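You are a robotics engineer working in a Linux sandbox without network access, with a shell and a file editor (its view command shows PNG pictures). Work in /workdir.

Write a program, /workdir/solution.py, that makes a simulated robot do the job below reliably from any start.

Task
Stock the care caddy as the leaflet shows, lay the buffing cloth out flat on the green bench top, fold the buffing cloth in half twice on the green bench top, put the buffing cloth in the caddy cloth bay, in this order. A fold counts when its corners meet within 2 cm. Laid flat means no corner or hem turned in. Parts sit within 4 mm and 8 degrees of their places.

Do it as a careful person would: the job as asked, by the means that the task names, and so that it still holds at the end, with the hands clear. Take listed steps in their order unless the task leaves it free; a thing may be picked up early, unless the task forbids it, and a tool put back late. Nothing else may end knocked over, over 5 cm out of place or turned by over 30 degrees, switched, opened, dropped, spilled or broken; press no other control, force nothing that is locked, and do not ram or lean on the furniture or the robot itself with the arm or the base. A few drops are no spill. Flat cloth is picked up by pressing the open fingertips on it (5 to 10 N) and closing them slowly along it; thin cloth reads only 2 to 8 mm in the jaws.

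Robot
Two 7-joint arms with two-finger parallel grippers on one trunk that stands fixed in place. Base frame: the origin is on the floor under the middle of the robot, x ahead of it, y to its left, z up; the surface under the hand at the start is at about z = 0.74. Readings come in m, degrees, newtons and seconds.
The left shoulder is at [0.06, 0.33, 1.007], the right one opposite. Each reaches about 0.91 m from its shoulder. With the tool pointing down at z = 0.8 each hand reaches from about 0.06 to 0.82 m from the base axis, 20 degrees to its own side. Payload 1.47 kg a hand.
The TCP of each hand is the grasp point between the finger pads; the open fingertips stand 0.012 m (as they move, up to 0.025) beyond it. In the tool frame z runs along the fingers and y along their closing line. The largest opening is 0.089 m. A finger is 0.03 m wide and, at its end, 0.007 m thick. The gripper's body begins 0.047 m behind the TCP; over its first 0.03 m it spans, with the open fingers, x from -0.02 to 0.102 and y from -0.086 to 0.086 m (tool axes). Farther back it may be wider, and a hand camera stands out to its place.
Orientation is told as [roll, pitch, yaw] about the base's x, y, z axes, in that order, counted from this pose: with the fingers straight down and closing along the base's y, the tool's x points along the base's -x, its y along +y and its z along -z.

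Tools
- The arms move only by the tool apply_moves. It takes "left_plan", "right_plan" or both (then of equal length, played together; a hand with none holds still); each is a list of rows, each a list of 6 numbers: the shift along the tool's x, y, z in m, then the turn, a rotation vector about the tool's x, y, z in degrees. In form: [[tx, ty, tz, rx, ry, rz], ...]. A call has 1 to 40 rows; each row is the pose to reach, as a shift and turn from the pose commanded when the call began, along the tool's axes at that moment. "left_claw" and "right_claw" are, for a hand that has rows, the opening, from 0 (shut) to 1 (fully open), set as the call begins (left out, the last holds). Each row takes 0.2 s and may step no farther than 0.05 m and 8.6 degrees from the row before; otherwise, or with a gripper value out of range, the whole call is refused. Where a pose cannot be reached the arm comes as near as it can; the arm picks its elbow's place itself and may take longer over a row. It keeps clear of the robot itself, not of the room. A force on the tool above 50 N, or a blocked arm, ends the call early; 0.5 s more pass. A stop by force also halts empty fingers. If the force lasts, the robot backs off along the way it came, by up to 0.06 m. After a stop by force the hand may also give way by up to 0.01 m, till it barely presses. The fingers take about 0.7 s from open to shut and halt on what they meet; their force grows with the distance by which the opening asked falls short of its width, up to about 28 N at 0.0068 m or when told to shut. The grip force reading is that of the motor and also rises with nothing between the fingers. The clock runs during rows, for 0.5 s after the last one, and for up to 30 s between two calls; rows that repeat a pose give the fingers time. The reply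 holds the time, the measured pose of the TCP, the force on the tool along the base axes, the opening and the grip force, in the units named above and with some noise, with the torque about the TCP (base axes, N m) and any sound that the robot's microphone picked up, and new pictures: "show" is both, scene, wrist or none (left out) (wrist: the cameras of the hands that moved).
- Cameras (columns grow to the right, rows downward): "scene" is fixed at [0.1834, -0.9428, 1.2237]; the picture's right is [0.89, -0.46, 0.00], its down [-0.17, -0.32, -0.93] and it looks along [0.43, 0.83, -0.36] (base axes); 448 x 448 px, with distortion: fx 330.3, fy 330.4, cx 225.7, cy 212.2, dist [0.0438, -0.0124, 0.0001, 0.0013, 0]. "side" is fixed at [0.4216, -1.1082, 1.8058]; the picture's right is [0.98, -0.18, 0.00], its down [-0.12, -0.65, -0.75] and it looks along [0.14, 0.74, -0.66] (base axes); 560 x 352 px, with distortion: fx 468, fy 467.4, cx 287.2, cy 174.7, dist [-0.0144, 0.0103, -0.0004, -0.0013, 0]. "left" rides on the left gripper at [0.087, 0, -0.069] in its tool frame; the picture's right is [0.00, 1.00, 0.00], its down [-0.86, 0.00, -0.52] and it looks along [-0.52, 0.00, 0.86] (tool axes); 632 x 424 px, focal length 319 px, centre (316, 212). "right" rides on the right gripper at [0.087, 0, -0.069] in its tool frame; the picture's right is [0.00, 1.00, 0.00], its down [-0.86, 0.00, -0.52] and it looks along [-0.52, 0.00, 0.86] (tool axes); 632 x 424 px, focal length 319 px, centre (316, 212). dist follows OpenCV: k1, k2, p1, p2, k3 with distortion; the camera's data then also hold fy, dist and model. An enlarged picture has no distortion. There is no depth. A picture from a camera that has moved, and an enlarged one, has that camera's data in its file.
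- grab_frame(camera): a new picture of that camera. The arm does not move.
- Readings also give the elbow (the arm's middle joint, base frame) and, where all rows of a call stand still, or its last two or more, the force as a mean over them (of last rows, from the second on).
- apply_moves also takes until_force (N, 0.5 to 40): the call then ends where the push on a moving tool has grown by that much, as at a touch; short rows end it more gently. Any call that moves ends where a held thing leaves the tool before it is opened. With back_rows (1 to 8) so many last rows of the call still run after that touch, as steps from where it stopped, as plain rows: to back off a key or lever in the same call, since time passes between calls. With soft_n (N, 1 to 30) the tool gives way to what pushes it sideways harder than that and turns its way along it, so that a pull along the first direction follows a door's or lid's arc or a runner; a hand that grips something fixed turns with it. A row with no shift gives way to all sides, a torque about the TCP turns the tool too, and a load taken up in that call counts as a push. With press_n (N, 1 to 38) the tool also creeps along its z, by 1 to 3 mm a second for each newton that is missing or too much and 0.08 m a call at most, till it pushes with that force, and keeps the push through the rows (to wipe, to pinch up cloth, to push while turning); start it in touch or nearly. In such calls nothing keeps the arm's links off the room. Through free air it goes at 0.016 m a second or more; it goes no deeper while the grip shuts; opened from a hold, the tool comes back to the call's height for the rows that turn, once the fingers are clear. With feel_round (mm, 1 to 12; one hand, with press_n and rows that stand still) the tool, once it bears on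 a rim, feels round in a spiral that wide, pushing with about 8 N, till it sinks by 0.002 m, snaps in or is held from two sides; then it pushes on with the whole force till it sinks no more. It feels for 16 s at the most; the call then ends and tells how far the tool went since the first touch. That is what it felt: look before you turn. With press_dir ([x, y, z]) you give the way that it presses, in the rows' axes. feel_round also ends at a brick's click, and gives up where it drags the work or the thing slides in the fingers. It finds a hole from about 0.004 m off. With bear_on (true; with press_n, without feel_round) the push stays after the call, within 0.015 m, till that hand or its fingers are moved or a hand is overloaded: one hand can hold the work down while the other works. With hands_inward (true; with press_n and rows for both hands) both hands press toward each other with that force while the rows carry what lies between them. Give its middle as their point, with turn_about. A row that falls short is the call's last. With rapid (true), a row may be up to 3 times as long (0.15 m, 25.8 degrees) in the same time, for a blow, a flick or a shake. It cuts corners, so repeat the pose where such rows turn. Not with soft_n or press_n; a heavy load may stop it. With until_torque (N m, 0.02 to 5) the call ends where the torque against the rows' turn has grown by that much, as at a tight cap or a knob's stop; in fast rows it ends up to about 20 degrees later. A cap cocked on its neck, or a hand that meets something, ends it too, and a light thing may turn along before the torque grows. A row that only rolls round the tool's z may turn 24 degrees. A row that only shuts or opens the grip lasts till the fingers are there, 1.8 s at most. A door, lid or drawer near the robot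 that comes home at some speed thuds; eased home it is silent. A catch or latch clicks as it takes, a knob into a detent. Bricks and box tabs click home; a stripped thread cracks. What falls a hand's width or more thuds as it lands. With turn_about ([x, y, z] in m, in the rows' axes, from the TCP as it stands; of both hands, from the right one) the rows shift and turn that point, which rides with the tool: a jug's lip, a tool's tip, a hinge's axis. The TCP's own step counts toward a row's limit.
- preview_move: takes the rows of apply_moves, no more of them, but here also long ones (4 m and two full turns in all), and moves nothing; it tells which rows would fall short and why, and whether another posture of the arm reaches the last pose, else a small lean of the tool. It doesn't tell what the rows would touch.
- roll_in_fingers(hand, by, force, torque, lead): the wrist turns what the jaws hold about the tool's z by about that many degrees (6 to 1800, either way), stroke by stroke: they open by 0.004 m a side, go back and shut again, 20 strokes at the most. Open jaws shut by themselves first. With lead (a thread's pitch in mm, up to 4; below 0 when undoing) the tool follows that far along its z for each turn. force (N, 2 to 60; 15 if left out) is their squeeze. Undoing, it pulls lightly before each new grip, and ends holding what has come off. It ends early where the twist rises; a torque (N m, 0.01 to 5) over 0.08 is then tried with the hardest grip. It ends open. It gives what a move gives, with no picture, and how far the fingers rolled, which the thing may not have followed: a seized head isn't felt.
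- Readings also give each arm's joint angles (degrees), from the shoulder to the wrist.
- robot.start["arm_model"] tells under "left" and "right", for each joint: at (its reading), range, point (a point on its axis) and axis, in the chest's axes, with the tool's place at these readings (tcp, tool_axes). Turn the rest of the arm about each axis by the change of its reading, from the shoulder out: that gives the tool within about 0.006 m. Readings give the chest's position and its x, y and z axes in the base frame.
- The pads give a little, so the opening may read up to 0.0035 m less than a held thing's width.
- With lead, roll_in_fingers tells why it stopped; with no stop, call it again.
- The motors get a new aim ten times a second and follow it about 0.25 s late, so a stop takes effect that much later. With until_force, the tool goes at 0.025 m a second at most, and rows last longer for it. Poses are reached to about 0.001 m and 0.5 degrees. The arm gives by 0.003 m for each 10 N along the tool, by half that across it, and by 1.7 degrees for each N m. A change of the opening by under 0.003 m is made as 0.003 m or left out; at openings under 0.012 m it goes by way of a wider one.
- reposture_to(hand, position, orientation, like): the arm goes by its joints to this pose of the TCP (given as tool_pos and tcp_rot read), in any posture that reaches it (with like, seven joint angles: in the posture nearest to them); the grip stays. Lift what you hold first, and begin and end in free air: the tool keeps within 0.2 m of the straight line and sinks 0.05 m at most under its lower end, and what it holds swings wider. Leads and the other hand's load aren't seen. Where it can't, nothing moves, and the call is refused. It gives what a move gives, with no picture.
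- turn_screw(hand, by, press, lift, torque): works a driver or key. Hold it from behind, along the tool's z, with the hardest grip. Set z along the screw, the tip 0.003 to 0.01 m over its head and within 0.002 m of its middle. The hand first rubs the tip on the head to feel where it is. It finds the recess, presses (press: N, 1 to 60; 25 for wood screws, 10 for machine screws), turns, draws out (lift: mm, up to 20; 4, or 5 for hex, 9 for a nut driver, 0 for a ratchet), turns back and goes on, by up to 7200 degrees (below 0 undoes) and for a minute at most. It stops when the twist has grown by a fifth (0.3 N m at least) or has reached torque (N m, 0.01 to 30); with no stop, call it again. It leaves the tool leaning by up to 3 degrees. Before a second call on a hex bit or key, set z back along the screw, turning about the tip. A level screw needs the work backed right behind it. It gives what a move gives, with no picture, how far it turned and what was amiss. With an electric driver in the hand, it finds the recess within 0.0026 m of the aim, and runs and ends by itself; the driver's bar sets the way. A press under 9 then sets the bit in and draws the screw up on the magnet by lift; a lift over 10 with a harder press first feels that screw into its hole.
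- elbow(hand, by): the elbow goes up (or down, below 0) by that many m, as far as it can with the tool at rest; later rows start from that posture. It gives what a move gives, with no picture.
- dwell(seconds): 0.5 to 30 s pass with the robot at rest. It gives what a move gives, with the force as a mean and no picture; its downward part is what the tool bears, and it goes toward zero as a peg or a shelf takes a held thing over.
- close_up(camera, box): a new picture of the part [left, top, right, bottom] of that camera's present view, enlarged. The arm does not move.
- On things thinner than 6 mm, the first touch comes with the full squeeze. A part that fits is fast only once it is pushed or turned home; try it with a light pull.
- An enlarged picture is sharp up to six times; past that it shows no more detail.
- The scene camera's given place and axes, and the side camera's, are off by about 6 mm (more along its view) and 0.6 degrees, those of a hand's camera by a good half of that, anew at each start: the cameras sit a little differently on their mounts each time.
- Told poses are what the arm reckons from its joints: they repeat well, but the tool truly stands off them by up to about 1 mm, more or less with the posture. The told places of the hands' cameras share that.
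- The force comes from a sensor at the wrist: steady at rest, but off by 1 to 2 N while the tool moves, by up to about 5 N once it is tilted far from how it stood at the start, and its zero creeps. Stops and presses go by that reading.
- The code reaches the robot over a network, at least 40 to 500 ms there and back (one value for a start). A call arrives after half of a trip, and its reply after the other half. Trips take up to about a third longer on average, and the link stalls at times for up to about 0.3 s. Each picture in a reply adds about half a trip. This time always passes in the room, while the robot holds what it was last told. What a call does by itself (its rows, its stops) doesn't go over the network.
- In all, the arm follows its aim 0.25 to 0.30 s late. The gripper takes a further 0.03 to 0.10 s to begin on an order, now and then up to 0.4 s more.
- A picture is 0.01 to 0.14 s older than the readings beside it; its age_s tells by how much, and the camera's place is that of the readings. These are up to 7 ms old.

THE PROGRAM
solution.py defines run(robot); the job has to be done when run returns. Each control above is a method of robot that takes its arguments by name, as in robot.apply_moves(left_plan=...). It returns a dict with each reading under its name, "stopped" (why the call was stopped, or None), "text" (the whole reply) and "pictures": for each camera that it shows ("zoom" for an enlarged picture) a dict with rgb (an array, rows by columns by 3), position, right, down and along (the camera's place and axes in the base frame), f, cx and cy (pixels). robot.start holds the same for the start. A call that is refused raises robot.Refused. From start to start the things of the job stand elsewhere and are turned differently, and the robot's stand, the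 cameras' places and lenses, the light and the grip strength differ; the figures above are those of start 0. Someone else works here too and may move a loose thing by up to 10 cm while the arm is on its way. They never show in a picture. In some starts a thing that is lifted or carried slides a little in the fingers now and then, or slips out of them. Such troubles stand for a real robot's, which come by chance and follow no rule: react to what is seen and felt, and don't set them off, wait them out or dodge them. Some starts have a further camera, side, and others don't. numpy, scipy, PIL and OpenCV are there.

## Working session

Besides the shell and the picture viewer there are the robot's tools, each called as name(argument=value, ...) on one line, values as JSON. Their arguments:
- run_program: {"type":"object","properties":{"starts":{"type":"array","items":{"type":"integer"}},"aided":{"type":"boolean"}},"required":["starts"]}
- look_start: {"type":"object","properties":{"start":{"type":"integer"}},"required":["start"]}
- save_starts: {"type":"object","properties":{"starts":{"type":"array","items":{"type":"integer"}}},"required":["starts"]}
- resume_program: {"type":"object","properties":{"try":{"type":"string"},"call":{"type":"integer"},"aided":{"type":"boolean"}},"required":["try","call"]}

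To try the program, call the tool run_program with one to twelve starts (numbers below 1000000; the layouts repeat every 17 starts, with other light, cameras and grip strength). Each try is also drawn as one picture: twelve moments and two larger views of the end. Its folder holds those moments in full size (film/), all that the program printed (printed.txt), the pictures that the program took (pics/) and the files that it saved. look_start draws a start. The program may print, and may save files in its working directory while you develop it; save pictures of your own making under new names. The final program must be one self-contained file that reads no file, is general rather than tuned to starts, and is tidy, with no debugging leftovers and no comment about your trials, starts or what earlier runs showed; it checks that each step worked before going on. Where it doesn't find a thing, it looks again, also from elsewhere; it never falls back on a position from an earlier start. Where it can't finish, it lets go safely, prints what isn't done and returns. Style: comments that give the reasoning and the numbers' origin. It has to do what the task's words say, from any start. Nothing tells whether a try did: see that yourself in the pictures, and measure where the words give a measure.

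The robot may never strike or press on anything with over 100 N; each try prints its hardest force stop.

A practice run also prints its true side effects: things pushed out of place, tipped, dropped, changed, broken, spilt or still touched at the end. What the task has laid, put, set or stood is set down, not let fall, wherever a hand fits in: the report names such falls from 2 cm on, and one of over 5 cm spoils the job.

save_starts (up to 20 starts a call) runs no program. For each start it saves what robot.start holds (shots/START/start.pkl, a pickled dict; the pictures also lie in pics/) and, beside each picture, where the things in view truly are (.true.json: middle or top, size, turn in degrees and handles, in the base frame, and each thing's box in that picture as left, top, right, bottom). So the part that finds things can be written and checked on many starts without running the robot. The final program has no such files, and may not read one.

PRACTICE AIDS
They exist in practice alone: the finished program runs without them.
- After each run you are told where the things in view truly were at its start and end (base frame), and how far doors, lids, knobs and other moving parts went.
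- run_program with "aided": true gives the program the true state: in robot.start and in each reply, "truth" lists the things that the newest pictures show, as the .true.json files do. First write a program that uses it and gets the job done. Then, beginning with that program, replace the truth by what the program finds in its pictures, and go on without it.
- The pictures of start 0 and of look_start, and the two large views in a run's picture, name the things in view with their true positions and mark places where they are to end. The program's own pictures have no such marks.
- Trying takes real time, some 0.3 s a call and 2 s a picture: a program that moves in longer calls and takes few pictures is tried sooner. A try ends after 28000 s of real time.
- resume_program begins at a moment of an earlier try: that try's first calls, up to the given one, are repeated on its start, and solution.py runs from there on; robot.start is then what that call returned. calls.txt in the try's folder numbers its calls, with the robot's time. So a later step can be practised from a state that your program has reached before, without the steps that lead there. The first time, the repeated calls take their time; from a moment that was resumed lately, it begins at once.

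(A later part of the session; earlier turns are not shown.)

```bash
cd /workdir; cat dev/f_cloth.py; cat dev/d_bench.py
```

```text
# ---------------------------------------------------------------------------
# The cloth as seen from above
# ---------------------------------------------------------------------------
SIDE = 0.294        # the cloth is a square of this side (measured in pictures)


def cross2(a, b):
    return a[..., 0] * b[..., 1] - a[..., 1] * b[..., 0]


class Tip:
    """A point that sticks out of the outline. `inward` halves its angle, and
    `merit` is near 1 for one of the cloth's own corners that lies flat and alone."""

    def __init__(self, point, inward, angle, merit):
        self.point, self.inward, self.angle, self.merit = point, inward, angle, merit


class Outline:
    """The cloth's outline on the level z: `points` run round it 1 mm apart, counter-clockwise."""

    CELL = 0.001

    def __init__(self, view, pixels, mask, z):
        self.view, self.pixels, self.z = view, pixels, z
        self.sight = cv2.erode(mask, np.ones((5, 5)), borderValue=0)
        rim = max(cv2.findContours(pixels, cv2.RETR_EXTERNAL, cv2.CHAIN_APPROX_NONE)[0], key=len)[:, 0]
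        self.whole = view.sample(self.sight, rim).min() > 0.5
        points = ndimage.gaussian_filter1d(view.onto(rim, z)[:, :2], 1.0, axis=0, mode="wrap")
        self.area = cross2(points, np.roll(points, -1, 0)).sum() / 2
        points, self.area = points[::1 if self.area > 0 else -1], abs(self.area)
        closed = np.vstack([points, points[:1]])
        run = np.r_[0, np.cumsum(np.linalg.norm(np.diff(closed, axis=0), axis=1))]
        steps = np.arange(0, run[-1], self.CELL)
        self.points = np.stack([np.interp(steps, run, closed[:, i]) for i in (0, 1)], 1)
        self.middle = at((self.points.min(0) + self.points.max(0)) / 2, z)
        moments = cv2.moments(self.points.astype(np.float32) * 1000)
        self.centre = np.array([moments["m10"] / moments["m00"] / 1000, moments["m01"] / moments["m00"] / 1000, z])

    @staticmethod
    def paint(view, mask, wood):
        """The cloth's pixels, or None. Its rounded edges shine pale, so the orange is grown by a little
        into whatever is redder than green. The caddy's `wood` has the same hue, but not half the colour."""
        red, green, blue = cv2.split(view.smooth)
        orange = (view.hue > 14) & (view.hue < 40) & (view.saturation > 0.52) & (mask > 0.5)
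        pure = orange & (view.saturation > 0.8) & (red - blue > 0.9)
        if not pure.any():
            return None
        orange &= ~wood | ((view.saturation > 0.7) & (red - blue > 0.55 * np.median((red - blue)[pure])))
        orange = cv2.morphologyEx(orange.astype(np.uint8), cv2.MORPH_OPEN, np.ones((3, 3)))
        reach = 2 * int(view.f / 110) + 1
        pixels = orange | (cv2.dilate(orange, np.ones((reach, reach))) & (red > 1.1 * green) & (mask > 0.5) & ~wood)
        count, labels, stats, _ = cv2.connectedComponentsWithStats(pixels)
        if count < 2 or stats[1:, cv2.CC_STAT_AREA].max() < (view.f / 15) ** 2:
            return None
        return ndimage.binary_fill_holes(labels == 1 + np.argmax(stats[1:, cv2.CC_STAT_AREA])).astype(np.uint8)

    def covers(self, points):
        return self.view.sample(self.pixels.astype(np.float32), self.view.project(points))

    def bite(self, point, closing, opening):
        """The place nearest to the point where fingers that close along that heading
        stand wholly on the cloth (they are 7 mm thick and 30 mm wide); or None."""
        along, across = (opening / 2 + 0.011) * heading(closing), heading(closing + 90)
        probes = np.array([a * along + b * across for a, b in
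                           ((1, 0.005), (1, -0.005), (-1, 0.005), (-1, -0.005), (0, 0.015), (0, -0.015))])
        places = at(point, self.z) + level_grid((-0.07, -0.07), (0.07, 0.07), 0.0015, 0).reshape(-1, 3)
        places = places[self.covers(places[:, None] + probes).min(1) > 0.5]
        return places[np.argmin(np.linalg.norm(places - point, axis=1))] if len(places) else None

    def creased(self, point, radius=0.018):
        """The share of the cloth round this point that is a hem or crease lying over other cloth. There
        the brightness changes by over 3 % in a millimetre; on smooth cloth by half that at most."""
        patch = self.view.project(point + level_grid((-radius,) * 2, (radius,) * 2, 0.0005, 0))
        bright = cv2.GaussianBlur(self.view.sample(self.view.log, patch)[..., :2].mean(2), (0, 0), 1.4)
        inner = cv2.erode(self.view.sample(self.pixels, patch), cv2.getStructuringElement(cv2.MORPH_ELLIPSE, (13, 13)))
        return ((np.hypot(*np.gradient(bright)) > 0.015) * inner).sum() / max(inner.sum(), 400)

    def seams(self):
        """The points (0.7 mm apart) where a hem or a ridge shows within the outline. A hem is a line of 1 to 2 mm
        that is a few per cent darker or paler; summed over 20 mm, it stands well out of the grain."""
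        cell = 0.0007
        grid = level_grid(self.points.min(0), self.points.max(0), cell, self.z)
        pixels = self.view.project(grid)
        inside = self.view.sample(self.pixels * self.sight, pixels) > 0.99
        depth = cv2.distanceTransform(np.pad(inside, 1).astype(np.uint8), cv2.DIST_L2, 3)[1:-1, 1:-1] * cell
        bright = self.view.sample(self.view.log, pixels)[..., :2].mean(2)
        inner = (depth > 0.003).astype(np.float32)
        fine, coarse = (cv2.GaussianBlur(bright * inner, (0, 0), s) / (cv2.GaussianBlur(inner, (0, 0), s) + 1e-6) for s in (1, 3))
        normals = np.array([heading(angle) for angle in range(0, 180, 12)])
        offsets, lines = np.indices((31, 31)).transpose(1, 2, 0) - 15, []
        for normal in normals[:, :2]:
            kernel = np.exp(-(offsets @ normal) ** 2 / 1.2 - cross2(offsets, normal) ** 2 / 128)
            lines.append(np.abs(cv2.filter2D((fine - coarse) * inner, -1, kernel / kernel.sum())))
        strength = np.max(lines, 0) * (depth > 0.006)
        grain = np.median(strength[depth > 0.006])
        labels, count = ndimage.label(strength > 2.1 * grain, np.ones((3, 3)))
        found = np.r_[False, ndimage.maximum(strength, labels, np.arange(1, count + 1)) > 3.2 * grain][labels]
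        return grid[found]

    def flaps(self):
        """Where a hem may lie turned in, the likeliest first: near each corner and the middle of each side, a point
        0.018 m within the seams there (room for two fingertips), and the heading outward across them."""
        seams, flaps = self.seams(), []
        corners = np.c_[cv2.boxPoints(cv2.minAreaRect(self.points.astype(np.float32))), np.full(4, self.z)]
        for site, radius in [(c, 0.1) for c in corners] + [(m, 0.075) for m in (corners + np.roll(corners, 1, 0)) / 2]:
            near = seams[np.linalg.norm(seams - site, axis=1) < radius]
            if len(near) > 200:
                middle = near.mean(0)
                along, way = np.linalg.svd(near - middle, full_matrices=False)[2][:2]
                way *= np.sign(way @ (middle - self.centre))
                lane = near[np.abs((near - middle) @ along) < 0.018] - middle
                if len(lane):
                    flaps.append((len(near) * radius ** 3, middle + (np.percentile(lane @ way, 3) - 0.018) * way, bearing(way)))
        return [flap for _, *flap in sorted(flaps, key=lambda f: -f[0])]

    def tips(self):
        """Every bulge of the outline. An own corner has straight hems that meet sharply at a
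        right angle, and no crease close by; where a fold ends, the outline is rounded."""
        points, count = self.points, len(self.points)
        back, ahead = np.roll(points, 9, 0) - points, np.roll(points, -9, 0) - points
        angles = np.degrees(np.arctan2(cross2(ahead, back), (ahead * back).sum(1))) % 360
        sharpest = (angles == ndimage.minimum_filter1d(angles, 17, mode="wrap")) & (angles < 152)
        tips = []
        clear = self.view.sample(self.sight, self.view.project(np.c_[points, np.full(count, self.z)])) > 0.99
        for i in np.flatnonzero(sharpest & ndimage.minimum_filter1d(clear, 21, mode="wrap")):
            ways, feet, bends = [], [], []
            for sense in (1, -1):
                hem = points[(i + sense * np.arange(3, 20)) % count]
                _, spread, axes = np.linalg.svd(hem - hem.mean(0))
                ways.append(axes[0] * np.sign(axes[0] @ (hem[-1] - hem[0])))
                feet.append(hem.mean(0))
                bends.append(spread[1] / np.sqrt(len(hem)))
            angle = np.degrees(np.arctan2(cross2(*ways), ways[0] @ ways[1])) % 360
            inward = at(turn(UP, np.radians(angle / 2))[:2, :2] @ ways[0], 0)
            meet = feet[0] + ways[0] * cross2(feet[1] - feet[0], ways[1]) / max(cross2(*ways), 0.2)
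            blunt = np.linalg.norm(points - meet, axis=1).min()
            creased = self.creased(at(points[i], self.z) + 0.018 * inward)
            merit = np.exp(-((angle - 90) / 25) ** 2 - (max(blunt - 0.0012, 0) / 0.0015) ** 2
                           - (max(bends) / 0.0008) ** 2 - (creased / 0.15) ** 2)
            tip = Tip(at(meet if blunt < 0.003 else points[i], self.z), inward, angle, merit)
            tip.info = blunt, max(bends), creased
            tips.append(tip)
        return tips

    def quadrangle(self):
        """The four corners of the quadrangle that follows the outline best, in its
        order, and how far from it the outline strays at most."""
        hull = cv2.convexHull(self.points.astype(np.float32))
        corners = cv2.boxPoints(cv2.minAreaRect(hull)).astype(float)
        corners = corners[::1 if cross2(corners[1] - corners[0], corners[2] - corners[1]) > 0 else -1]
        for _ in range(3):
            ways = np.array([unit(b - a) for a, b in zip(corners, np.roll(corners, -1, 0))])
            nearest = np.argmin(np.abs(cross2(ways, self.points[:, None] - corners)), 1)
            if np.bincount(nearest, minlength=4).min() < 20:
                return np.c_[corners, np.full(4, self.z)], 1.0
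            lines = [cv2.fitLine(self.points[nearest == k].astype(np.float32) * 1000, cv2.DIST_HUBER, 0, 0.01, 0.01)[:, 0]
                     for k in range(4)]
            corners = np.array([a[2:] + a[:2] * cross2(b[2:] - a[2:], b[:2]) / cross2(a[:2], b[:2])
                                for a, b in zip(np.roll(lines, 1, 0), lines)], float) / 1000
        ways = np.array([unit(b - a) for a, b in zip(corners, np.roll(corners, -1, 0))])
        stray = np.abs(cross2(ways, self.points[:, None] - corners)).min(1).max()
        missing = np.linalg.norm(self.points[:, None] - corners, axis=2).min(0).max()
        return np.c_[corners, np.full(4, self.z)], max(stray, missing)


# ---------------------------------------------------------------------------
# What is known of the room, and getting about in it
# ---------------------------------------------------------------------------
HOVER = 0.90        # TCP height at which the fingertips clear the tallest bottle by 0.02 m


class Bench:
    """Looks round, keeps track of the things, and takes the hands from place to place."""

    def __init__(self, robot):
        self.rig = Rig(robot)
        self.steps = leaflet_steps()
        self.parts = sum(self.steps, [])
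        self.caddy = self.leaflet = self.front = self.heap = None
        self.views = [hand_view(self.rig, hand, robot.start) for hand in HANDS]
        self.map_room()

    # -- the room ---------------------------------------------------------------
    def map_room(self):
        """The bench's edges, the leaflet and the caddy, from the pictures so far."""
        front, left = green_edges(self.views)
        self.front = self.front if front is None else front
        if left is not None:
            self.rig.wall_y = left - 0.012      # the edge is good to that much
        self.leaflet = Leaflet.find(self.views)
        self.rig.obstacles = [] if self.leaflet is None else Leaflet.blocks(self.leaflet)
        self.caddy = self.caddy or Caddy.find(self.views)

    def get_ready(self):
        """The hands start with joint 7 near its end, where the elbows would swing out. The left elbow has
        to pass the upright to get to its place; with the hand high and well out, that swings it least."""
        rig = self.rig
        rig.play({"left": [(at((0.48, rig.pose("left")[0][1]), 1.07), attitude(150))],
                  "right": [(rig.pose("right")[0], attitude(-120))]})
        for hand in HANDS:
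            rig.swing_elbow(hand)

    def look_round(self):
        """Get the arms ready, find the caddy and measure the cameras' mounts on it."""
        rig = self.rig
        self.get_ready()
        if rig.wall_y is None:
            self.views.append(self.look_from("left", [(rig.pose("left")[0], attitude(90))]))
            self.map_room()
        self.park("left")
        for spot in ((0.55, -0.15), (0.55, 0.1), (0.5, -0.4)):
            if self.caddy is None:
                self.views.append(self.overview("right", spot, 0.42))
                self.map_room()
        if self.caddy is None:
            raise Failed("the caddy is not to be seen")
        self.calibrate()
        self.views.append(self.overview("right", self.caddy.point((-0.10, 0.06), BENCH), 0.42))
        self.map_room()
        for part in self.parts:
            best = 0.0
            for view in self.views[::-1]:
                pose, value = part.find(view, self.mask(view, part), self.floor()) if best < 0.6 else (None, 0)
                if pose is not None and value > best:
                    part.pose, best = pose, value

    def calibrate(self):
        """Pockets leave 1 mm of play and the camera's place is told to 3.5 mm only.
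        Seen from three sides, the caddy's edges give both its pose and that error."""
        centre = self.caddy.point((0, -0.08), HOVER + 0.01)
        azimuth = bearing(centre - self.rig.chain["right"].shoulder)
        views = [self.look_from("right", [self.leant("right", centre - back * heading(yaw), attitude(yaw))
                                          for back in (0.0, 0.03, -0.03, 0.06)])
                 for yaw in azimuth + np.array([290, 180, 70])]
        self.caddy = Caddy.find(views, self.caddy.pose[:2])
        if self.caddy is None:
            raise Failed("the caddy is not to be seen")
        self.caddy.fit(views)
        self.rig.mount["right"] = self.caddy.fit(views, mount=np.zeros(6))
        self.views[HANDS.index("right")].seat(self.rig.mount["right"])
        self.views += views

    # -- getting about ----------------------------------------------------------
    def leant(self, hand, pos, rot):
        """The pose, with the fingers leant outward (or, close by, inward) as
        far as the arm's reach needs; or None."""
        outward = at(pos - self.rig.chain[hand].shoulder, 0)
        for lean in np.radians([0, 10, 20, 30]) * np.sign(np.linalg.norm(outward) - 0.45):
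            pose = pos, turn(np.cross(unit(outward), UP), lean) @ rot
            if self.rig.fits(hand, [pose]):
                return pose
        return None

    def travel(self, hand, pose, **options):
        """Go to a pose above the things on the bench; if the straight way is barred,
        by way of a point where the arm and the wrist are in the middle of their ranges."""
        rig, shoulder = self.rig, self.rig.chain[hand].shoulder
        pos, rot = rig.pose(hand)
        if pos[2] < HOVER - 0.05:
            path = {hand: [self.leant(hand, at(pos, HOVER), rot) or (at(pos, HOVER), rot)]}
            rig.prepare(path)
            rig.play(path, anyway=True)

        def via(end, height):
            azimuth = bearing(end[0] - shoulder)
            point = at(shoulder + 0.42 * heading(azimuth), max(end[0][2], height))
            point[1] = min(point[1], (rig.wall_y or 1) - 0.2)
            return point, attitude(azimuth + 180)

        for _ in range(3):
            usual = rig.swing_elbow(hand, tolerance=25 if hand == "right" else 60)
            start = rig.pose(hand)
            paths = [[pose]] + [[via(end, height) for end in ends] + [pose]
                                for height in (0.98, 1.12) for ends in ([pose], [start], [start, pose])]
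            path = next((path for path in paths if usual and rig.prepare({hand: path})), None)
            if path is not None or not rig.fits(hand, [pose]):
                break
            # Boxed in at the edge of its range: toward that middle there is always more room.
            print("   BOXED", hand)
            middle = via(start, 1.1)[0], attitude(bearing(-start[1][:, 0]))
            rig.go(hand, *between(start, middle, 0.5, 0)[:2], step=0.015, degrees=4, anyway=True)
        reply = rig.play({hand: path or [pose]}, **options)
        if reply["stopped"] or np.linalg.norm(rig.pose(hand)[0] - pose[0]) > 0.01:
            raise Failed(f"the {hand} hand did not get to {np.round(pose[0], 3)}")

    def park(self, hand):
        """Out of the other hand's way and sight."""
        y = min(0.48, (self.rig.wall_y or 0.45) - 0.11) if hand == "left" else -0.3
        pos = np.array([0.38, y, 1.0])
        if np.linalg.norm(self.rig.pose(hand)[0] - pos) > 0.02:
            self.travel(hand, (pos, attitude(180)), grip=0.03)

    def look_from(self, hand, poses):
        """A picture from the first of these poses that the arm can take."""
        for pose in poses:
            if pose is not None and self.rig.fits(hand, [pose]):
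                self.travel(hand, pose, hold=1)
                return hand_view(self.rig, hand)
        raise Failed(f"the {hand} hand cannot get its camera there")

    def overview(self, hand, spot, height, yaws=(180, 150, 210, 120, 240), lean=18):
        """A picture from `height` above the bench, nearly straight down on the spot."""
        poses = []
        for back in (0.0, 0.05, 0.1, 0.15):
            for yaw in yaws:
                rot = attitude(yaw, lean, yaw + 180)
                eye = at(spot, BENCH + height) - (back, 0, 0)
                poses.append((eye - rot @ CAMERA_AT, rot))
        return self.look_from(hand, poses)

    # -- the things -------------------------------------------------------------
    def floor(self, near=None, radius=0.0):
        """Points 4 mm apart where a loose part can be: on the bench, on the caddy or in its bay."""
        points = level_grid(*REACHED, 0.004, BENCH).reshape(-1, 3)
        if near is not None:
            points = points[np.linalg.norm(points[:, :2] - near[:2], axis=1) < radius]
        # The bench goes on 0.02 m in front of its green top.
        keep = ((points[:, 0] > (self.front or 0) - 0.015) & (points[:, 1] < (self.rig.wall_y or 1))
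                & (np.abs(points[:, 1] - self.caddy.pose[1] - 0.1) < 0.5))
        for block in self.rig.obstacles:
            keep &= block.distance(points) > 0.006
        points[:, 2] = self.caddy.height(points)
        return points[keep]

    def mask(self, view, but=None):
        """The picture without the leaflet, and without the parts that stand in front of `but`."""
        def away(part):
            return np.inf if part is None or part.pose is None else np.linalg.norm((part.pose[0] - view.pos)[:2])

        bodies = [block.points() for block in self.rig.obstacles]
        if but is not None and but.shape.main == "grey" and self.front is not None:
            # The room's floor, seen past the bench's front, is grey too.
            bodies.append(level_grid((self.front - 0.62, -1), (self.front, 1), 0.04, BENCH).reshape(-1, 3))
        for part in self.parts:
            if away(part) < away(but):
                bodies += part.shape.bodies(*part.pose)
        return view.without(bodies, margin=2)

    def note_parts(self, view, parts, fallen=False):
        """Update these parts' poses from a picture; gives those that it shows."""
        shown = []
        for part in parts:
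            mask, found = self.mask(view, part), (None, 0)
            if part.pose is not None:
                middle = part.block().centre
                found = part.find(view, mask, self.floor(middle, 0.012), not part.upright())
            if found[0] is None:
                found = max((part.find(view, mask, self.floor(), f) for f in {False, fallen}), key=lambda r: r[1])
            if found[0] is not None:
                part.pose, part.sure = found
                shown.append(part)
        return shown

    def hunt(self, part, last=None):
        """Look for a part, standing or fallen, from one place after another."""
        last = last if part.pose is None else part.pose[0]
        part.pose = None
        spots = [self.caddy.point(xy, BENCH) for xy in ((-0.15, -0.08), (-0.1, 0.25), (0.05, -0.15))]
        for yaws in ((180, 150, 210), (100, 120, 80), (270, 250, 290)):
            for spot in ([] if last is None else [last + 0.09 * heading(yaws[0] + 180)]) + spots:
                try:
                    view = self.overview("right", spot, 0.34, yaws, lean=8)
                except Failed:
                    continue
                self.note_parts(view, [p for p in self.parts if p is not part and not p.seated])
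                if self.note_parts(view, [part], fallen=True):
                    return
        raise Failed(f"the {part.name} is not to be seen")

    def clearance(self, points, poses, but=None):
        """The least distance of these points, taken to each of the poses, from the
        other things. The caddy and the bench count 0.01 m more: nothing there tips over."""
        points = np.vstack([pos + points @ rot.T for pos, rot in poses])
        blocks = self.rig.obstacles + [p.block() for p in self.parts if p is not but and p.pose is not None]
        firm = min(self.caddy.distance(points).min(), points[:, 2].min() - BENCH)
        return min([block.distance(points).min() for block in blocks] + [firm + 0.01 * (firm > 0.001)])

    def free_spots(self, part):
        """A few places on the green top, near the part, that are well clear of everything else."""
        points = level_grid((self.front + 0.05, self.caddy.pose[1] - 0.2),
                            (self.caddy.pose[0] + 0.05, self.caddy.pose[1] + 0.35), 0.02, BENCH).reshape(-1, 3)
        blocks = self.rig.obstacles + [p.block() for p in self.parts if p is not part and p.pose is not None]
        room = np.min([block.distance(points) for block in blocks + [self.caddy]], 0)
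        merit = np.minimum(room, 0.07) - 0.1 * np.linalg.norm(points - part.pose[0], axis=1)
        spots = []
        for point in points[np.argsort(-merit)]:
            if len(spots) < 4 and all(np.linalg.norm(point - spot) > 0.05 for spot in spots):
                spots.append(point)
        return spots

    def recheck_caddy(self, view):
        """Fit the caddy's pose afresh to a close picture. False, with the caddy
        found anew, if it is not where it was."""
        filled, mask = [p.key for p in self.parts if p.seated], self.mask(view)
        fresh = Caddy(self.caddy.pose)
        fresh.fit([view], [mask], filled)
        if fresh.misfit > 0.6:
            fresh = Caddy.find([view], self.caddy.pose[:2]) or fresh
            fresh.fit([view], [mask], filled)
        moved = np.linalg.norm((fresh.pose - self.caddy.pose) * (1, 1, 0.1))
        self.misfit = fresh.misfit
        if fresh.misfit < 0.6:
            self.caddy = fresh
            for part in self.parts:
                part.pose = part.seat(fresh) if part.seated else part.pose
        return moved < 0.004 or fresh.misfit > 0.6

    def shows_seated(self, view, part):
        """Whether the part's edges above the rim are where they are when it stands in its pocket."""
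        seat, mask = part.seat(self.caddy), self.mask(view, part)
        pose, agreed = part.refine(view, mask, seat, 0.004, part.depth + 0.001)
        likeness = part.shape.likeness(view, pose[0][None], pose[1], mask, part.depth + 0.001)[0]
        print('     seat',part.key,(pose[0]-seat[0])*1e3,round(agreed,2),round(likeness,2))
        return agreed > 0.4 and likeness > 0.2 and np.linalg.norm(pose[0] - seat[0]) < 0.0025
```

```bash
cd /workdir; cat dev/a_motion.py
```

```text
import itertools

import cv2
import numpy as np
from scipy import ndimage, optimize
from scipy.spatial.distance import cdist
from scipy.spatial.transform import Rotation

HANDS = ("left", "right")
OTHER = {"left": "right", "right": "left"}
UP = np.array([0.0, 0.0, 1.0])
BENCH = 0.74                                # height of the bench top, as given

# ---------------------------------------------------------------------------
# The hand, from the robot's description
# ---------------------------------------------------------------------------
FINGERS_DOWN = np.diag([-1.0, 1.0, -1.0])   # tool axes at roll = pitch = yaw = 0
FULL_OPENING = 0.089
CAMERA_AT = np.array([0.087, 0.0, -0.069])  # in the tool's frame


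class Failed(Exception):
    """A step could not be done; the text says which."""


def tip_length(opening):
    """How far the fingertips stand beyond the TCP. They swing on links, from
    0.012 m when open to 0.025 m (the values between: touched on the bench)."""
    return float(np.interp(opening, [0.0, 0.022, 0.044, 0.067, 0.089],
                           [0.0242, 0.025, 0.0237, 0.0195, 0.012]))


def hand_boxes(opening):
    """The hand as boxes (two corners each, tool frame), measured in pictures
    of one hand taken by the other. The first ten are the fingers and their links."""
    tip, pad = tip_length(opening), opening / 2
    finger = [(0.0, 0.008, 0.008), (0.008, 0.040, 0.014), (0.040, 0.052, 0.024),
              (0.052, 0.064, 0.033), (0.064, 0.095, 0.044)]     # from and to (behind the tip), thickness
    boxes = [[(-0.016, side * pad, tip - end), (0.016, side * (pad + thick), tip - start)]
             for side in (1, -1) for start, end, thick in finger]
    boxes += [[(-0.024, -0.053, -0.100), (0.030, 0.053, -0.047)],     # body
              [(-0.038, -0.053, -0.190), (0.038, 0.053, -0.100)],
              [(-0.058, -0.016, -0.122), (-0.030, 0.016, -0.080)],    # box on its back
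              [(0.030, -0.006, -0.130), (0.075, 0.006, -0.090)],      # the camera and its stalk
              [(0.073, -0.016, -0.100), (0.112, 0.016, -0.063)]]
    return np.array(boxes)


def box_points(box, spacing):
    """Points on a box's faces, corners included, at most `spacing` apart."""
    counts = np.ceil(np.abs(box[1] - box[0]) / spacing).astype(int) + 1
    index = np.indices(counts).reshape(3, -1).T
    index = index[((index == 0) | (index == counts - 1)).any(1)]
    return box[0] + index / (counts - 1) * (box[1] - box[0])


def hand_points(opening, spacing=0.011):
    return np.vstack([box_points(box, spacing) for box in hand_boxes(opening)])


class Block:
    """An obstacle: a box whose upright edges are rounded by `radius`, so also a cylinder."""

    def __init__(self, centre, axes, half, radius=0.0):
        self.centre, self.axes, self.half, self.radius = centre, axes, np.array(half), radius

    def points(self):
        return self.centre + box_points(np.array([-self.half, self.half]), 0.05) @ self.axes.T

    def distance(self, points):
        beyond = np.maximum(np.abs((points - self.centre) @ self.axes) - self.half, 0)
        sideways = np.maximum(np.hypot(beyond[..., 0], beyond[..., 1]) - self.radius, 0)
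        return np.hypot(sideways, beyond[..., 2])


def turn(axis, angle):
    """Rotation matrix about a unit axis, angle in radians (Rodrigues)."""
    x, y, z = axis
    cross = np.array([[0, -z, y], [z, 0, -x], [-y, x, 0]])
    return np.eye(3) + np.sin(angle) * cross + (1 - np.cos(angle)) * cross @ cross


def rotvec(matrix):
    return Rotation.from_matrix(matrix).as_rotvec()


def heading(degrees):
    """Level unit vector at that angle from the base's x."""
    return np.array([np.cos(np.radians(degrees)), np.sin(np.radians(degrees)), 0.0])


def bearing(vector):
    return float(np.degrees(np.arctan2(vector[1], vector[0])))


def wrap(degrees, period=360.0):
    return (degrees + period / 2) % period - period / 2


def unit(vector):
    return np.asarray(vector, float) / max(np.linalg.norm(vector), 1e-9)


def at(xy, z):
    return np.array([xy[0], xy[1], z], float)


def attitude(yaw, lean=0.0, toward=0.0):
    """Tool axes: fingers down, turned by yaw, then leant so that the tips
    swing by `lean` degrees toward the heading `toward`."""
    return (turn(np.cross(heading(toward), UP), np.radians(lean))
            @ turn(UP, np.radians(yaw)) @ FINGERS_DOWN)


# ---------------------------------------------------------------------------
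# Kinematics. The robot does not keep its arms off the room, so every path is
# first played through on this model.
# ---------------------------------------------------------------------------
class Chain:
    """One arm, built from robot.start["arm_model"]."""

    HAND = hand_points(0.06, spacing=0.035)

    def __init__(self, model, chest):
        self.zero = np.radians(model["at"])
        self.limits = np.radians(model["range"])
        self.points = np.array(model["point"]) + chest
        self.axes = np.array([unit(a) for a in model["axis"]])
        self.tcp = np.array(model["tcp"]) + chest
        self.tool = np.array(model["tool_axes"]).T
        self.shoulder = self.points[0]

    def forward(self, q):
        """TCP, tool axes, and each joint's point and axis at the angles q."""
        rot, shift = np.eye(3), np.zeros(3)
        points, axes = np.empty((7, 3)), np.empty((7, 3))
        for i in range(7):
            points[i] = rot @ self.points[i] + shift
            axes[i] = rot @ self.axes[i]
            rot = rot @ turn(self.axes[i], q[i] - self.zero[i])
            shift = points[i] - rot @ self.points[i]
        return rot @ self.tcp + shift, rot @ self.tool, points, axes

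    @staticmethod
    def swivel(points):
        """Angle of the elbow about the line shoulder-wrist; 0 is on top, and
        it grows toward the robot's left."""
        line = unit(points[4] - points[0])
        left = unit(np.cross(UP, line))
        elbow = points[3] - points[0]
        return np.arctan2(elbow @ left, elbow @ np.cross(line, left))

    def solve(self, q, pos, rot, swivel=None, rounds=8):
        """Joint angles for a pose by least-norm steps from q, which is how
        the robot itself picks its elbow. None if the pose is not reached."""
        q = np.array(q, float)
        for _ in range(rounds):
            p, r, points, axes = self.forward(q)
            error = np.r_[pos - p, rotvec(rot @ r.T)]
            jac = np.vstack([np.cross(axes, p - points).T, axes.T])
            if swivel is not None:
                now = self.swivel(points)
                slope = [(self.swivel(self.forward(q + 1e-4 * e)[2]) - now) / 1e-4
                         for e in np.eye(7)]
                jac = np.vstack([jac, 0.2 * np.array(slope)])
                error = np.r_[error, 0.2 * (swivel - now)]
            if np.abs(error).max() < 3e-4:
                return q
            step = jac.T @ np.linalg.solve(jac @ jac.T + 1e-5 * np.eye(len(error)), error)
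            q += step * min(1.0, 0.4 / np.abs(step).max())
        return None

    def posture(self, pos, rot, swivel, like=None):
        """Joint angles with the elbow above, swung by `swivel` (radians). The shoulder's three
        joints can put it there in two ways; the one is taken that is nearer to the angles `like`."""
        azimuth = np.radians(bearing(pos - self.shoulder))
        sense = self.axes[0][2]        # the left arm counts its odd joints the other way
        side = np.sign(swivel)
        seed = np.array([sense * (azimuth + 1.3 * side), 0.5 * abs(side),
                         -sense * 1.3 * side, 1.9, 0.0, 1.2, 0.0])
        r = self.forward(seed)[1]
        seed[6] = sense * np.arctan2(rot[:, 0] @ r[:, 1], rot[:, 0] @ r[:, 0])
        q = self.solve(seed, pos, rot, swivel, rounds=40)
        if q is None:
            return None
        twins = np.array([q, np.r_[q[0] + np.pi, -q[1], q[2] + np.pi, q[3:]]])
        twins[:, 0::2] = wrap(twins[:, 0::2], 2 * np.pi)
        if like is None or np.argmin(np.abs(twins - like)[:, :3].sum(1)) == 0:
            return twins[0]
        return self.solve(twins[1], pos, rot, swivel)

    def spheres(self, q):
        """Centres and radii of spheres round the links and on the hand. The
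        housings at the elbow stand 0.115 m out to one side, those at the wrist 0.08 m."""
        p, r, points, axes = self.forward(q)
        elbow, wrist = points[3], points[4]
        housing = elbow + 0.07 * axes[3]
        arm = [elbow, housing, points[2], 0.6 * housing + 0.4 * wrist, 0.3 * elbow + 0.7 * wrist,
               wrist + 0.035 * axes[5], wrist - 0.035 * axes[5], points[6]]
        return (np.vstack([arm, p - 0.21 * r[:, 2], p + self.HAND @ r.T]),
                np.r_[np.full(9, 0.048), np.zeros(len(self.HAND))])


def between(start, goal, share, spin):
    """The pose part of the way from start to goal. `spin` adds whole turns
    about the fingers' axis, to go round the way that joint 7 has room for."""
    (p0, r0), (p1, r1) = start, goal
    axis = np.cross(r0[:, 2], r1[:, 2])
    swing = np.arctan2(np.linalg.norm(axis), r0[:, 2] @ r1[:, 2])
    axis = unit(axis)
    rest = (turn(axis, swing) @ r0).T @ r1
    twist = np.arctan2(rest[1, 0], rest[0, 0]) + 2 * np.pi * spin
    return (p0 + share * (p1 - p0), turn(axis, share * swing) @ r0 @ turn(UP, share * twist),
            np.degrees(np.hypot(swing, twist)))


class Rig:
    """The robot, moved by poses in the base frame."""

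    # Swivels of the elbows to choose from, the usual one first. The left elbow leans inward, away
    # from the wall, and so far that the upper arm does not pass the upright, where it could flip.
    SWIVELS = {"left": np.radians([-30, -45, -60, -15, -75, 20, 40]), "right": np.radians([0, -25, -50, 20])}
    # Room kept to the joints' ends (degrees): near them the robot swings its elbow.
    MARGIN = np.radians([[12, 12, 12, 22, 12, 12, 35], [12, 12, 12, 10, 12, 12, 35]])

    def __init__(self, robot):
        self.robot = robot
        self.now = robot.start
        chest = np.array(robot.start["chest position"])
        self.chain = {h: Chain(robot.start["arm_model"][h], chest) for h in HANDS}
        self.mount = {h: np.zeros(6) for h in HANDS}   # the cameras' errors, once measured
        self.light = {}                                # the green top's colour in each
        self.wall_y = None
        self.obstacles = []      # Blocks that the whole arm keeps off

    def call(self, name, **args):
        reply = getattr(self.robot, name)(**args)
        if "left_tool_pos" in reply:
            self.now = reply
        return reply

    def pose(self, hand):
        rot = Rotation.from_euler("xyz", self.now[hand + "_tcp_rot"], degrees=True)
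        return np.array(self.now[hand + "_tool_pos"]), rot.as_matrix() @ FINGERS_DOWN

    def joints(self):
        return {h: np.radians(self.now[h + "_joint angles"]) for h in HANDS}

    def opening(self, hand):
        return self.now[hand + "_gripper_width"]

    # -- planning -------------------------------------------------------------
    def room(self, joints, hands):
        """The least distance of these arms from the wall, the obstacles and the other arm. The
        robot itself halts where a link comes within 0.03 m of the other arm, so that much is taken off."""
        spheres = {h: self.chain[h].spheres(joints[h]) for h in HANDS}
        (left, left_radii), (right, right_radii) = spheres.values()
        link = (left_radii[:, None] + right_radii) > 0
        least = (cdist(left, right) - left_radii[:, None] - right_radii - np.where(link, 0.035, 0.012)).min()
        for centres, radii in (spheres[h] for h in hands):
            if self.wall_y is not None:
                least = min(least, (self.wall_y - centres[:, 1] - radii).min())
            for block in self.obstacles:
                least = min(least, (block.distance(centres) - radii).min())
        return least

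    def slack(self, joints, hands):
        """The least room that any joint has beyond its margin (radians). An upper arm that
        comes upright with the elbow bent sideways can flip over, so that counts as an end too."""
        least = np.inf
        for q, limits in ((joints[h], self.chain[h].limits) for h in hands):
            upright = max(abs(q[1]) - np.radians(15), 0.6 - abs(np.sin(q[2])))
            least = min(least, upright, (np.array([q - limits[:, 0], limits[:, 1] - q]) - self.MARGIN).min())
        return least

    def follow(self, joints, rows, lenient=False):
        """Joint angles after the hands' rows, or None if an arm falls short or comes
        too near a joint's end or an obstacle (unless it is leaving). What was planned
        is done leniently, as an elbow is never quite where the plan had it."""
        slack = min(self.slack(joints, rows) - 0.03, 0) - 0.12 * lenient
        room = min(self.room(joints, rows) - 0.004, 0.008) - 0.004 * lenient
        joints = dict(joints)
        for poses in zip(*rows.values()):
            for hand, pose in zip(rows, poses):
                joints[hand] = self.chain[hand].solve(joints[hand], *pose)
                if joints[hand] is None:
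                    return None
            if self.slack(joints, rows) < slack or self.room(joints, rows) < room:
                return None
        return joints

    def way(self, paths, joints=None, lenient=False):
        """The whole turns about the fingers (see `between`) with which the hands get along
        their paths, and the joint angles then; None for both if they can't."""
        joints = joints or self.joints()
        starts = {h: self.chain[h].forward(joints[h])[:2] for h in paths}
        for turns in itertools.product((0, 1, -1), repeat=len(paths)):
            spins = dict(zip(paths, turns))
            end = self.follow(joints, self.rows(starts, paths, 0.05, 12.0, spins), lenient)
            if end is not None:
                return spins, end
        return None, None

    def postures(self, poses, choices=None, room=0.012):
        """One after another, the joint angles that put these hands at their poses with that much room."""
        found = {h: {} for h in poses}
        orders = itertools.product(*(range(len(self.SWIVELS[h][:choices])) for h in poses))
        for order in sorted(orders, key=sum):
            joints = self.joints()
            for hand, i in zip(poses, order):
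                if i not in found[hand]:
                    usual = found[hand].get(0)
                    q = self.chain[hand].posture(*poses[hand], self.SWIVELS[hand][i], usual)
                    # The elbow has to get there from its usual place without the upper arm passing the upright.
                    found[hand][i] = None if i and q is not None and q[1] * usual[1] < 0 and abs(usual[1]) > 0.26 else q
                joints[hand] = found[hand][i]
                if found[hand].get(0) is None:      # out of reach, whatever the elbow does
                    return
            if all(q is not None for q in joints.values()):
                if self.slack(joints, poses) >= 0 and self.room(joints, poses) >= room:
                    yield joints

    def rehearsals(self, paths, choices=None, room=0.012):
        """One after another, the joint angles at the paths' first poses from which the hands get through the rest."""
        starts = {h: path[0] for h, path in paths.items()}
        rows = self.rows(starts, {h: path[1:] for h, path in paths.items()}, 0.06, 15.0)
        return (joints for joints in self.postures(starts, choices, room) if self.follow(joints, rows) is not None)

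    def rehearse(self, paths, choices=None):
        return next(self.rehearsals(paths, choices), None)

    def fits(self, hand, poses):
        """Whether the hand, in its usual posture, can go through these poses."""
        return self.rehearse({hand: poses}, choices=1) is not None

    @staticmethod
    def rows(starts, paths, step, degrees, spins=None):
        """The hands' paths, cut alike into rows of at most step and degrees."""
        here = dict(starts)
        rows = {h: [] for h in paths}
        for i in range(len(next(iter(paths.values())))):
            spin = {h: spins[h] if spins and i == 0 else 0 for h in paths}
            count = max(max(np.linalg.norm(paths[h][i][0] - here[h][0]) / step,
                            between(here[h], paths[h][i], 0, spin[h])[2] / degrees) for h in paths)
            count = max(1, int(np.ceil(count)))
            for h in paths:
                rows[h] += [between(here[h], paths[h][i], k / count, spin[h])[:2]
                            for k in range(1, count + 1)]
                here[h] = paths[h][i]
        return rows

    # -- moving ---------------------------------------------------------------
    def play(self, paths, step=0.04, degrees=8.0, hold=0, grip=None, anyway=False, **options):
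        """Move the hands together through their lists of (position, axes).
        `anyway` is for short moves that must not be refused, such as letting go and lifting off."""
        spins = self.way(paths)[0] or self.way(paths, lenient=True)[0]
        if spins is None and not anyway:
            raise Failed(f"there is no clear way for the {' and '.join(paths)} arm")
        starts = {h: self.pose(h) for h in paths}
        rows = {h: r + r[-1:] * hold for h, r in self.rows(starts, paths, step, degrees, spins).items()}
        for first in range(0, len(next(iter(rows.values()))), 40):
            for h in paths:
                pos, rot = starts[h]
                part = rows[h][first:first + 40]
                options[h + "_plan"] = [np.r_[(p - pos) @ rot, np.degrees(rotvec(rot.T @ r))].tolist()
                                        for p, r in part]
                if grip is not None:
                    options[h + "_claw"] = float(np.clip(grip / FULL_OPENING, 0, 1))
                starts[h] = part[-1]
            reply = self.call("apply_moves", **options)
            if reply["stopped"]:
                break
        return reply

    def go(self, hand, pos, rot=None, **options):
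        rot = self.pose(hand)[1] if rot is None else rot
        return self.play({hand: [(np.asarray(pos, float), rot)]}, **options)

    def grip(self, hands, opening, rows=1, **options):
        """Set the opening (m) with the arms at rest."""
        for h in [hands] if isinstance(hands, str) else hands:
            options[h + "_plan"] = [[0.0] * 6] * rows
            options[h + "_claw"] = float(np.clip(opening / FULL_OPENING, 0, 1))
        return self.call("apply_moves", **options)

    def swing_elbow(self, hand, goal=None, tolerance=8.0):
        """Bring the elbow to where it is at the joint angles `goal`, or to its usual place. The robot goes there
        by its joints; in steps of 25 degrees that leaves the tool where it is. But from a posture of another kind
        the tool swings wide, which is only done high above the things: False if it is not done for that reason."""
        chain, (pos, rot), joints = self.chain[hand], self.pose(hand), self.joints()
        now = chain.swivel(chain.forward(joints[hand])[2])
        swivel = self.SWIVELS[hand][0] if goal is None else chain.swivel(chain.forward(goal)[2])
        last = chain.posture(pos, rot, swivel, goal)
        if last is None or np.abs(last - joints[hand]).max() < np.radians(tolerance):
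            return True
        if self.slack({**joints, hand: last}, [hand]) < -0.2 or self.room({**joints, hand: last}, [hand]) < 0:
            return True
        steps = [joints[hand]]
        for value in np.linspace(now, swivel, int(np.ceil(abs(swivel - now) / np.radians(25))) + 1)[1:-1]:
            q = chain.solve(steps[-1], pos, rot, value, rounds=30)
            if q is not None and self.slack({hand: q}, [hand]) > -0.15:
                steps.append(q)
        steps.append(last)
        for passed in (np.linspace(a, b, 9) for a, b in zip(steps, steps[1:])):
            swept = np.array([chain.spheres(q)[0][-len(chain.HAND):] for q in passed])
            room = min(self.room({**joints, hand: q}, [hand]) for q in passed)
            if np.abs(swept - swept[0]).max() > 0.03 and (swept[..., 2].min() < BENCH + 0.14 or room < -0.03):
                return False
        try:
            for q in steps[1:]:
                self.call("reposture_to", hand=hand, position=pos.tolist(),
                          orientation=list(self.now[hand + "_tcp_rot"]), like=np.degrees(q).tolist())
        except self.robot.Refused:
            pass        # nothing has moved then, and the next move is checked from where the elbow is
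        return True

    def prepare(self, paths):
        """Swing the elbows, if need be, so that the hands get along these paths. False if they can't."""
        if self.way(paths)[0] is not None:
            return True
        room = min(self.room(self.joints(), paths) - 0.004, 0.012)
        for joints in itertools.islice(self.rehearsals({h: [self.pose(h)] + p for h, p in paths.items()}, room=room), 3):
            for hand in paths:
                self.swing_elbow(hand, joints[hand], 2.0)
            if self.way(paths)[0] is not None:
                return True
        return self.way(paths, lenient=True)[0] is not None
```

```bash
cd /workdir; cp -r dev dev_bak8; cat dev/res.py dev/mkres.py dev/dbg.py dev/rows.py; cat dev/both.sh; ls runs | tail -5
```

```text
RES=[(412.3, 'away', [0.582, -0.202, 0.0], 0.32799999999999996, 0.465, [0.7950000000000004, -0.019999999999999574, -0.15721975511965977], [-0.0017631498604575861, -0.003125851746071797, -0.0036970261173708578, -0.0016833186144210362, -0.004354119888630835, -0.002287636646796725], True, [0.591, 0.251, 0.745])]
def run(robot):
    b=Bench.__new__(Bench); g=b.rig=Rig(robot); b.steps=leaflet_steps(); b.parts=sum(b.steps,[])
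    t=g.call('dwell',seconds=0.5)['clock']; _,fn,cad,b.front,g.wall_y,lf,mt,g.hasside,sp=min(RES,key=lambda r:abs(r[0]+1-t))
    b.caddy=Caddy(cad); b.leaflet=np.array(lf); g.obstacles=Leaflet.blocks(b.leaflet); g.mount['right']=np.array(mt)
    for p in b.parts: p.pose=p.seat(b.caddy); p.seated=True
    c=Cloth(b); c.spot=at(sp,BENCH); print(fn,time.strftime('%X'))
    try: globals()[fn](c,b,g)
    except Exception: print(traceback.format_exc()[-900:])
    print('rt',round(time.time()-g.t0),g.now['clock']-t,time.strftime('%X'))
def show(c):
    o=c.look(); c.debug('sides',[],o); return o
# mkres.py RUN/S@CALL=fn ... -> dev/res.py : benches as those runs knew them, picked by the clock
exec(open('/workdir/dev/ld.py').read())
import os
R=[]
for spec in sys.argv[1:]:
    spec,fn=spec.split('='); run,call=spec.split('@'); run=run.replace('/','_start'); n=int(run.split('start')[1]); call=int(call)
    t=float([l for l in open(f'runs/{run}/calls.txt') if l.split()[0]==str(call)][0].split()[1])
    ds=[pickle.load(open(f,'rb')) for f in sorted(glob.glob(f'runs/{run}/p*r.pkl'))]; d=([x for x in ds if x['read']['clock']<=t+1] or ds)[-1]
    g,vs,T=shot(n%17); lf=Leaflet.find(vs); c0=T['care caddy']['centre']; c=d['truth'].get('care caddy') or T['care caddy']
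    sp=(d['truth'].get('buffing cloth') or T['buffing cloth'])['centre']
    R.append((t,fn,[c['centre'][0],c['centre'][1],float(np.radians(c['yaw']+90))],c0[0]-0.254,c0[1]+0.667,lf.tolist(),d['mount'].tolist(),'side' in g.robot.start['pictures'],list(sp)))
open('/workdir/dev/res.py','w').write(f'''
RES={R!r}
def run(robot):
    b=Bench.__new__(Bench); g=b.rig=Rig(robot); b.steps=leaflet_steps(); b.parts=sum(b.steps,[])
    t=g.call('dwell',seconds=0.5)['clock']; _,fn,cad,b.front,g.wall_y,lf,mt,g.hasside,sp=min(RES,key=lambda r:abs(r[0]+1-t))
    b.caddy=Caddy(cad); b.leaflet=np.array(lf); g.obstacles=Leaflet.blocks(b.leaflet); g.mount['right']=np.array(mt)
    for p in b.parts: p.pose=p.seat(b.caddy); p.seated=True
    c=Cloth(b); c.spot=at(sp,BENCH); print(fn,time.strftime('%X'))
    try: globals()[fn](c,b,g)
    except Exception: print(traceback.format_exc()[-900:])
    print('rt',round(time.time()-g.t0),g.now['clock']-t,time.strftime('%X'))
def show(c):
    o=c.look(); c.debug('sides',[],o); return o
''')
print([r[:2] for r in R])


# ======================= DEBUG =======================
import time,pickle,traceback
np.set_printoptions(precision=1,suppress=True,linewidth=170)
_Rig=Rig
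class Rig(_Rig):
    def __init__(s,robot):
        super().__init__(robot); s.truth={}; s.t0=time.time(); s.n=0; s.note(robot.start); s.tag=''; s.log=[]
    def note(s,r):
        for t in r.get('truth') or []: s.truth[t['name']]=t
    def call(s,name,**a):
        if name=='reposture_to' and np.abs(np.radians(a['like'])-s.joints()[a['hand']]).max()>1: print('   WIDE',s.n+1,a['hand'],np.degrees(s.joints()[a['hand']]).round(),np.round(a['like']),a['position'])
        try: r=super().call(name,**a)
        except s.robot.Refused as e: print('   REFUSED',name,e,a.get('hand'),a.get('like'),np.degrees(s.joints()[a.get('hand','left')])); raise
        s.note(r); s.n+=1
        if 'other arm' in r['text']: print('   ARMS',round(s.room(s.joints(),[]),3),[np.degrees(q).round().tolist() for q in s.joints().values()])
        for l in r['text'].split('\n'):
            if not l.startswith(('left_','right_','clock','chest','stops so far','taken','left joints allow','right joints allow')) and 'times; it has' not in l and 'as much as was asked' not in l and l.strip(): s.log.append(f'{s.n} {l}'); QUIET and any(q in l for q in QUIET) or print('   !',s.n,l[:160])
        return r
    def say(s,tag,h):
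        r=s.now
        print(f"#{s.n} {tag} t={r['clock']} rt={time.time()-s.t0:.0f} {h[0]} p={r[h+'_tool_pos']} F={r[h+'_wrist_force']} w={r[h+'_gripper_width']} g={r[h+'_finger_force']} sw={np.degrees(Chain.swivel(s.chain[h].forward(s.joints()[h])[2])):.0f}",flush=True)
    def cloth(s):
        t=s.truth['buffing cloth']; print('  cloth',t['own_corners'],t['lies_open'],t['top_z']); return np.array(t['own_corners'])
    def play(s,paths,**k):
        try: return super().play(paths,**k)
        except Failed:
            J=s.joints(); rows=s.rows({h:s.pose(h) for h in paths},paths,0.04,10.)
            for ps in zip(*rows.values()):
                J2=dict(J,**{h:s.chain[h].solve(J[h],*p) for h,p in zip(rows,ps)}); bad=any(q is None for q in J2.values())
                if bad or s.slack(J2,rows)<0 or s.room(J2,rows)<0.008:
                    print('   WHY',list(rows),[(p[0]*1000).round() for p in ps],[np.degrees(q).round() for q in J.values()],None if bad else (round(s.slack(J2,rows),2),round(s.room(J2,rows),3))); break
                J=J2
            raise
QUIET=[]
_hand_view=hand_view
def hand_view(rig,hand,reply=None):
    reply=reply or rig.call('grab_frame',camera=hand)
    v=_hand_view(rig,hand,reply); v.n=rig.n
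    import sys
    pickle.dump(dict(pic=reply['pictures'].get('zoom') or reply['pictures'][hand],hand=hand,mount=rig.mount[hand],light=v.light,read={k:x for k,x in rig.now.items() if k not in('pictures','text')},truth=dict(rig.truth),who=sys._getframe(1).f_code.co_name),open(f'p{rig.n:03d}{hand[0]}.pkl','wb'))
    return v
# rows.py RUN/S ... : per run one row of close-ups/snapshots and the last top view
exec(open('/workdir/dev/ld.py').read())
import os
rows=[]; W,H=map(int,os.environ.get('S','300x200').split('x'))
for spec in sys.argv[1:]:
    run=glob.glob('runs/'+(spec.replace('/','_start') if '/' in spec else spec+'_*'))[0]; row=[]; first=not os.environ.get('FIRST')
    for f in sorted(glob.glob(run+'/[wx]*.pkl')+glob.glob(run+'/p*r.pkl'),key=lambda f:int(os.path.basename(f)[1:4])):
        b=os.path.basename(f)
        if b[0]=='p':
            v=load(f)
            if v.f<345: continue
            if first: first=False; continue
            o=outline_of(v); im=draw_outline(v,o,v.d['truth'].get('buffing cloth',{}).get('own_corners'),size=H,span=max(0.21,np.ptp(o.points,axis=0).max()+0.04)); im=np.hstack([im,np.zeros((H,W-H,3),np.uint8)])
        else: im=cv2.resize(pickle.load(open(f,'rb'))['pic']['rgb'][:,:,::-1],(W,H),interpolation=cv2.INTER_AREA)
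        cv2.putText(im,spec+' '+b[1:-4],(4,16),0,0.5,(255,255,255),2); row.append(im)
    n=1980//W; rows+=[row[k:k+n] for k in range(0,len(row),n)]
    print(spec,''.join(l[:230].rstrip()+'\n' for l in list(open(run+'/log.txt'))[1:] if not l.startswith('rt')))
n=max(map(len,rows)); montage([x for r in rows for x in r+[r[0]*0]*(n-len(r))],n,size=(W,H))
# both.sh RUN/S cols WxH : top views above the snapshots
cd /workdir; r=$1; cut -c1-250 runs/${r/\//_start}/log.txt; TOP=1 N=${N:-300} python3 dev/story.py $r; cp v/a.png v/c.png; python3 dev/xs.py $2 $3 "$r:w" "$r:x"; python3 -c "
import cv2,numpy as np
a=cv2.imread('v/a.png');c=cv2.imread('v/c.png');w=max(a.shape[1],c.shape[1]);P=lambda i:np.pad(i,((0,0),(0,w-i.shape[1]),(0,0)));cv2.imwrite('v/a.png',np.vstack([P(c),P(a)]))"
059_start2
060_start2
061_start2
062_start2
063_start2
```

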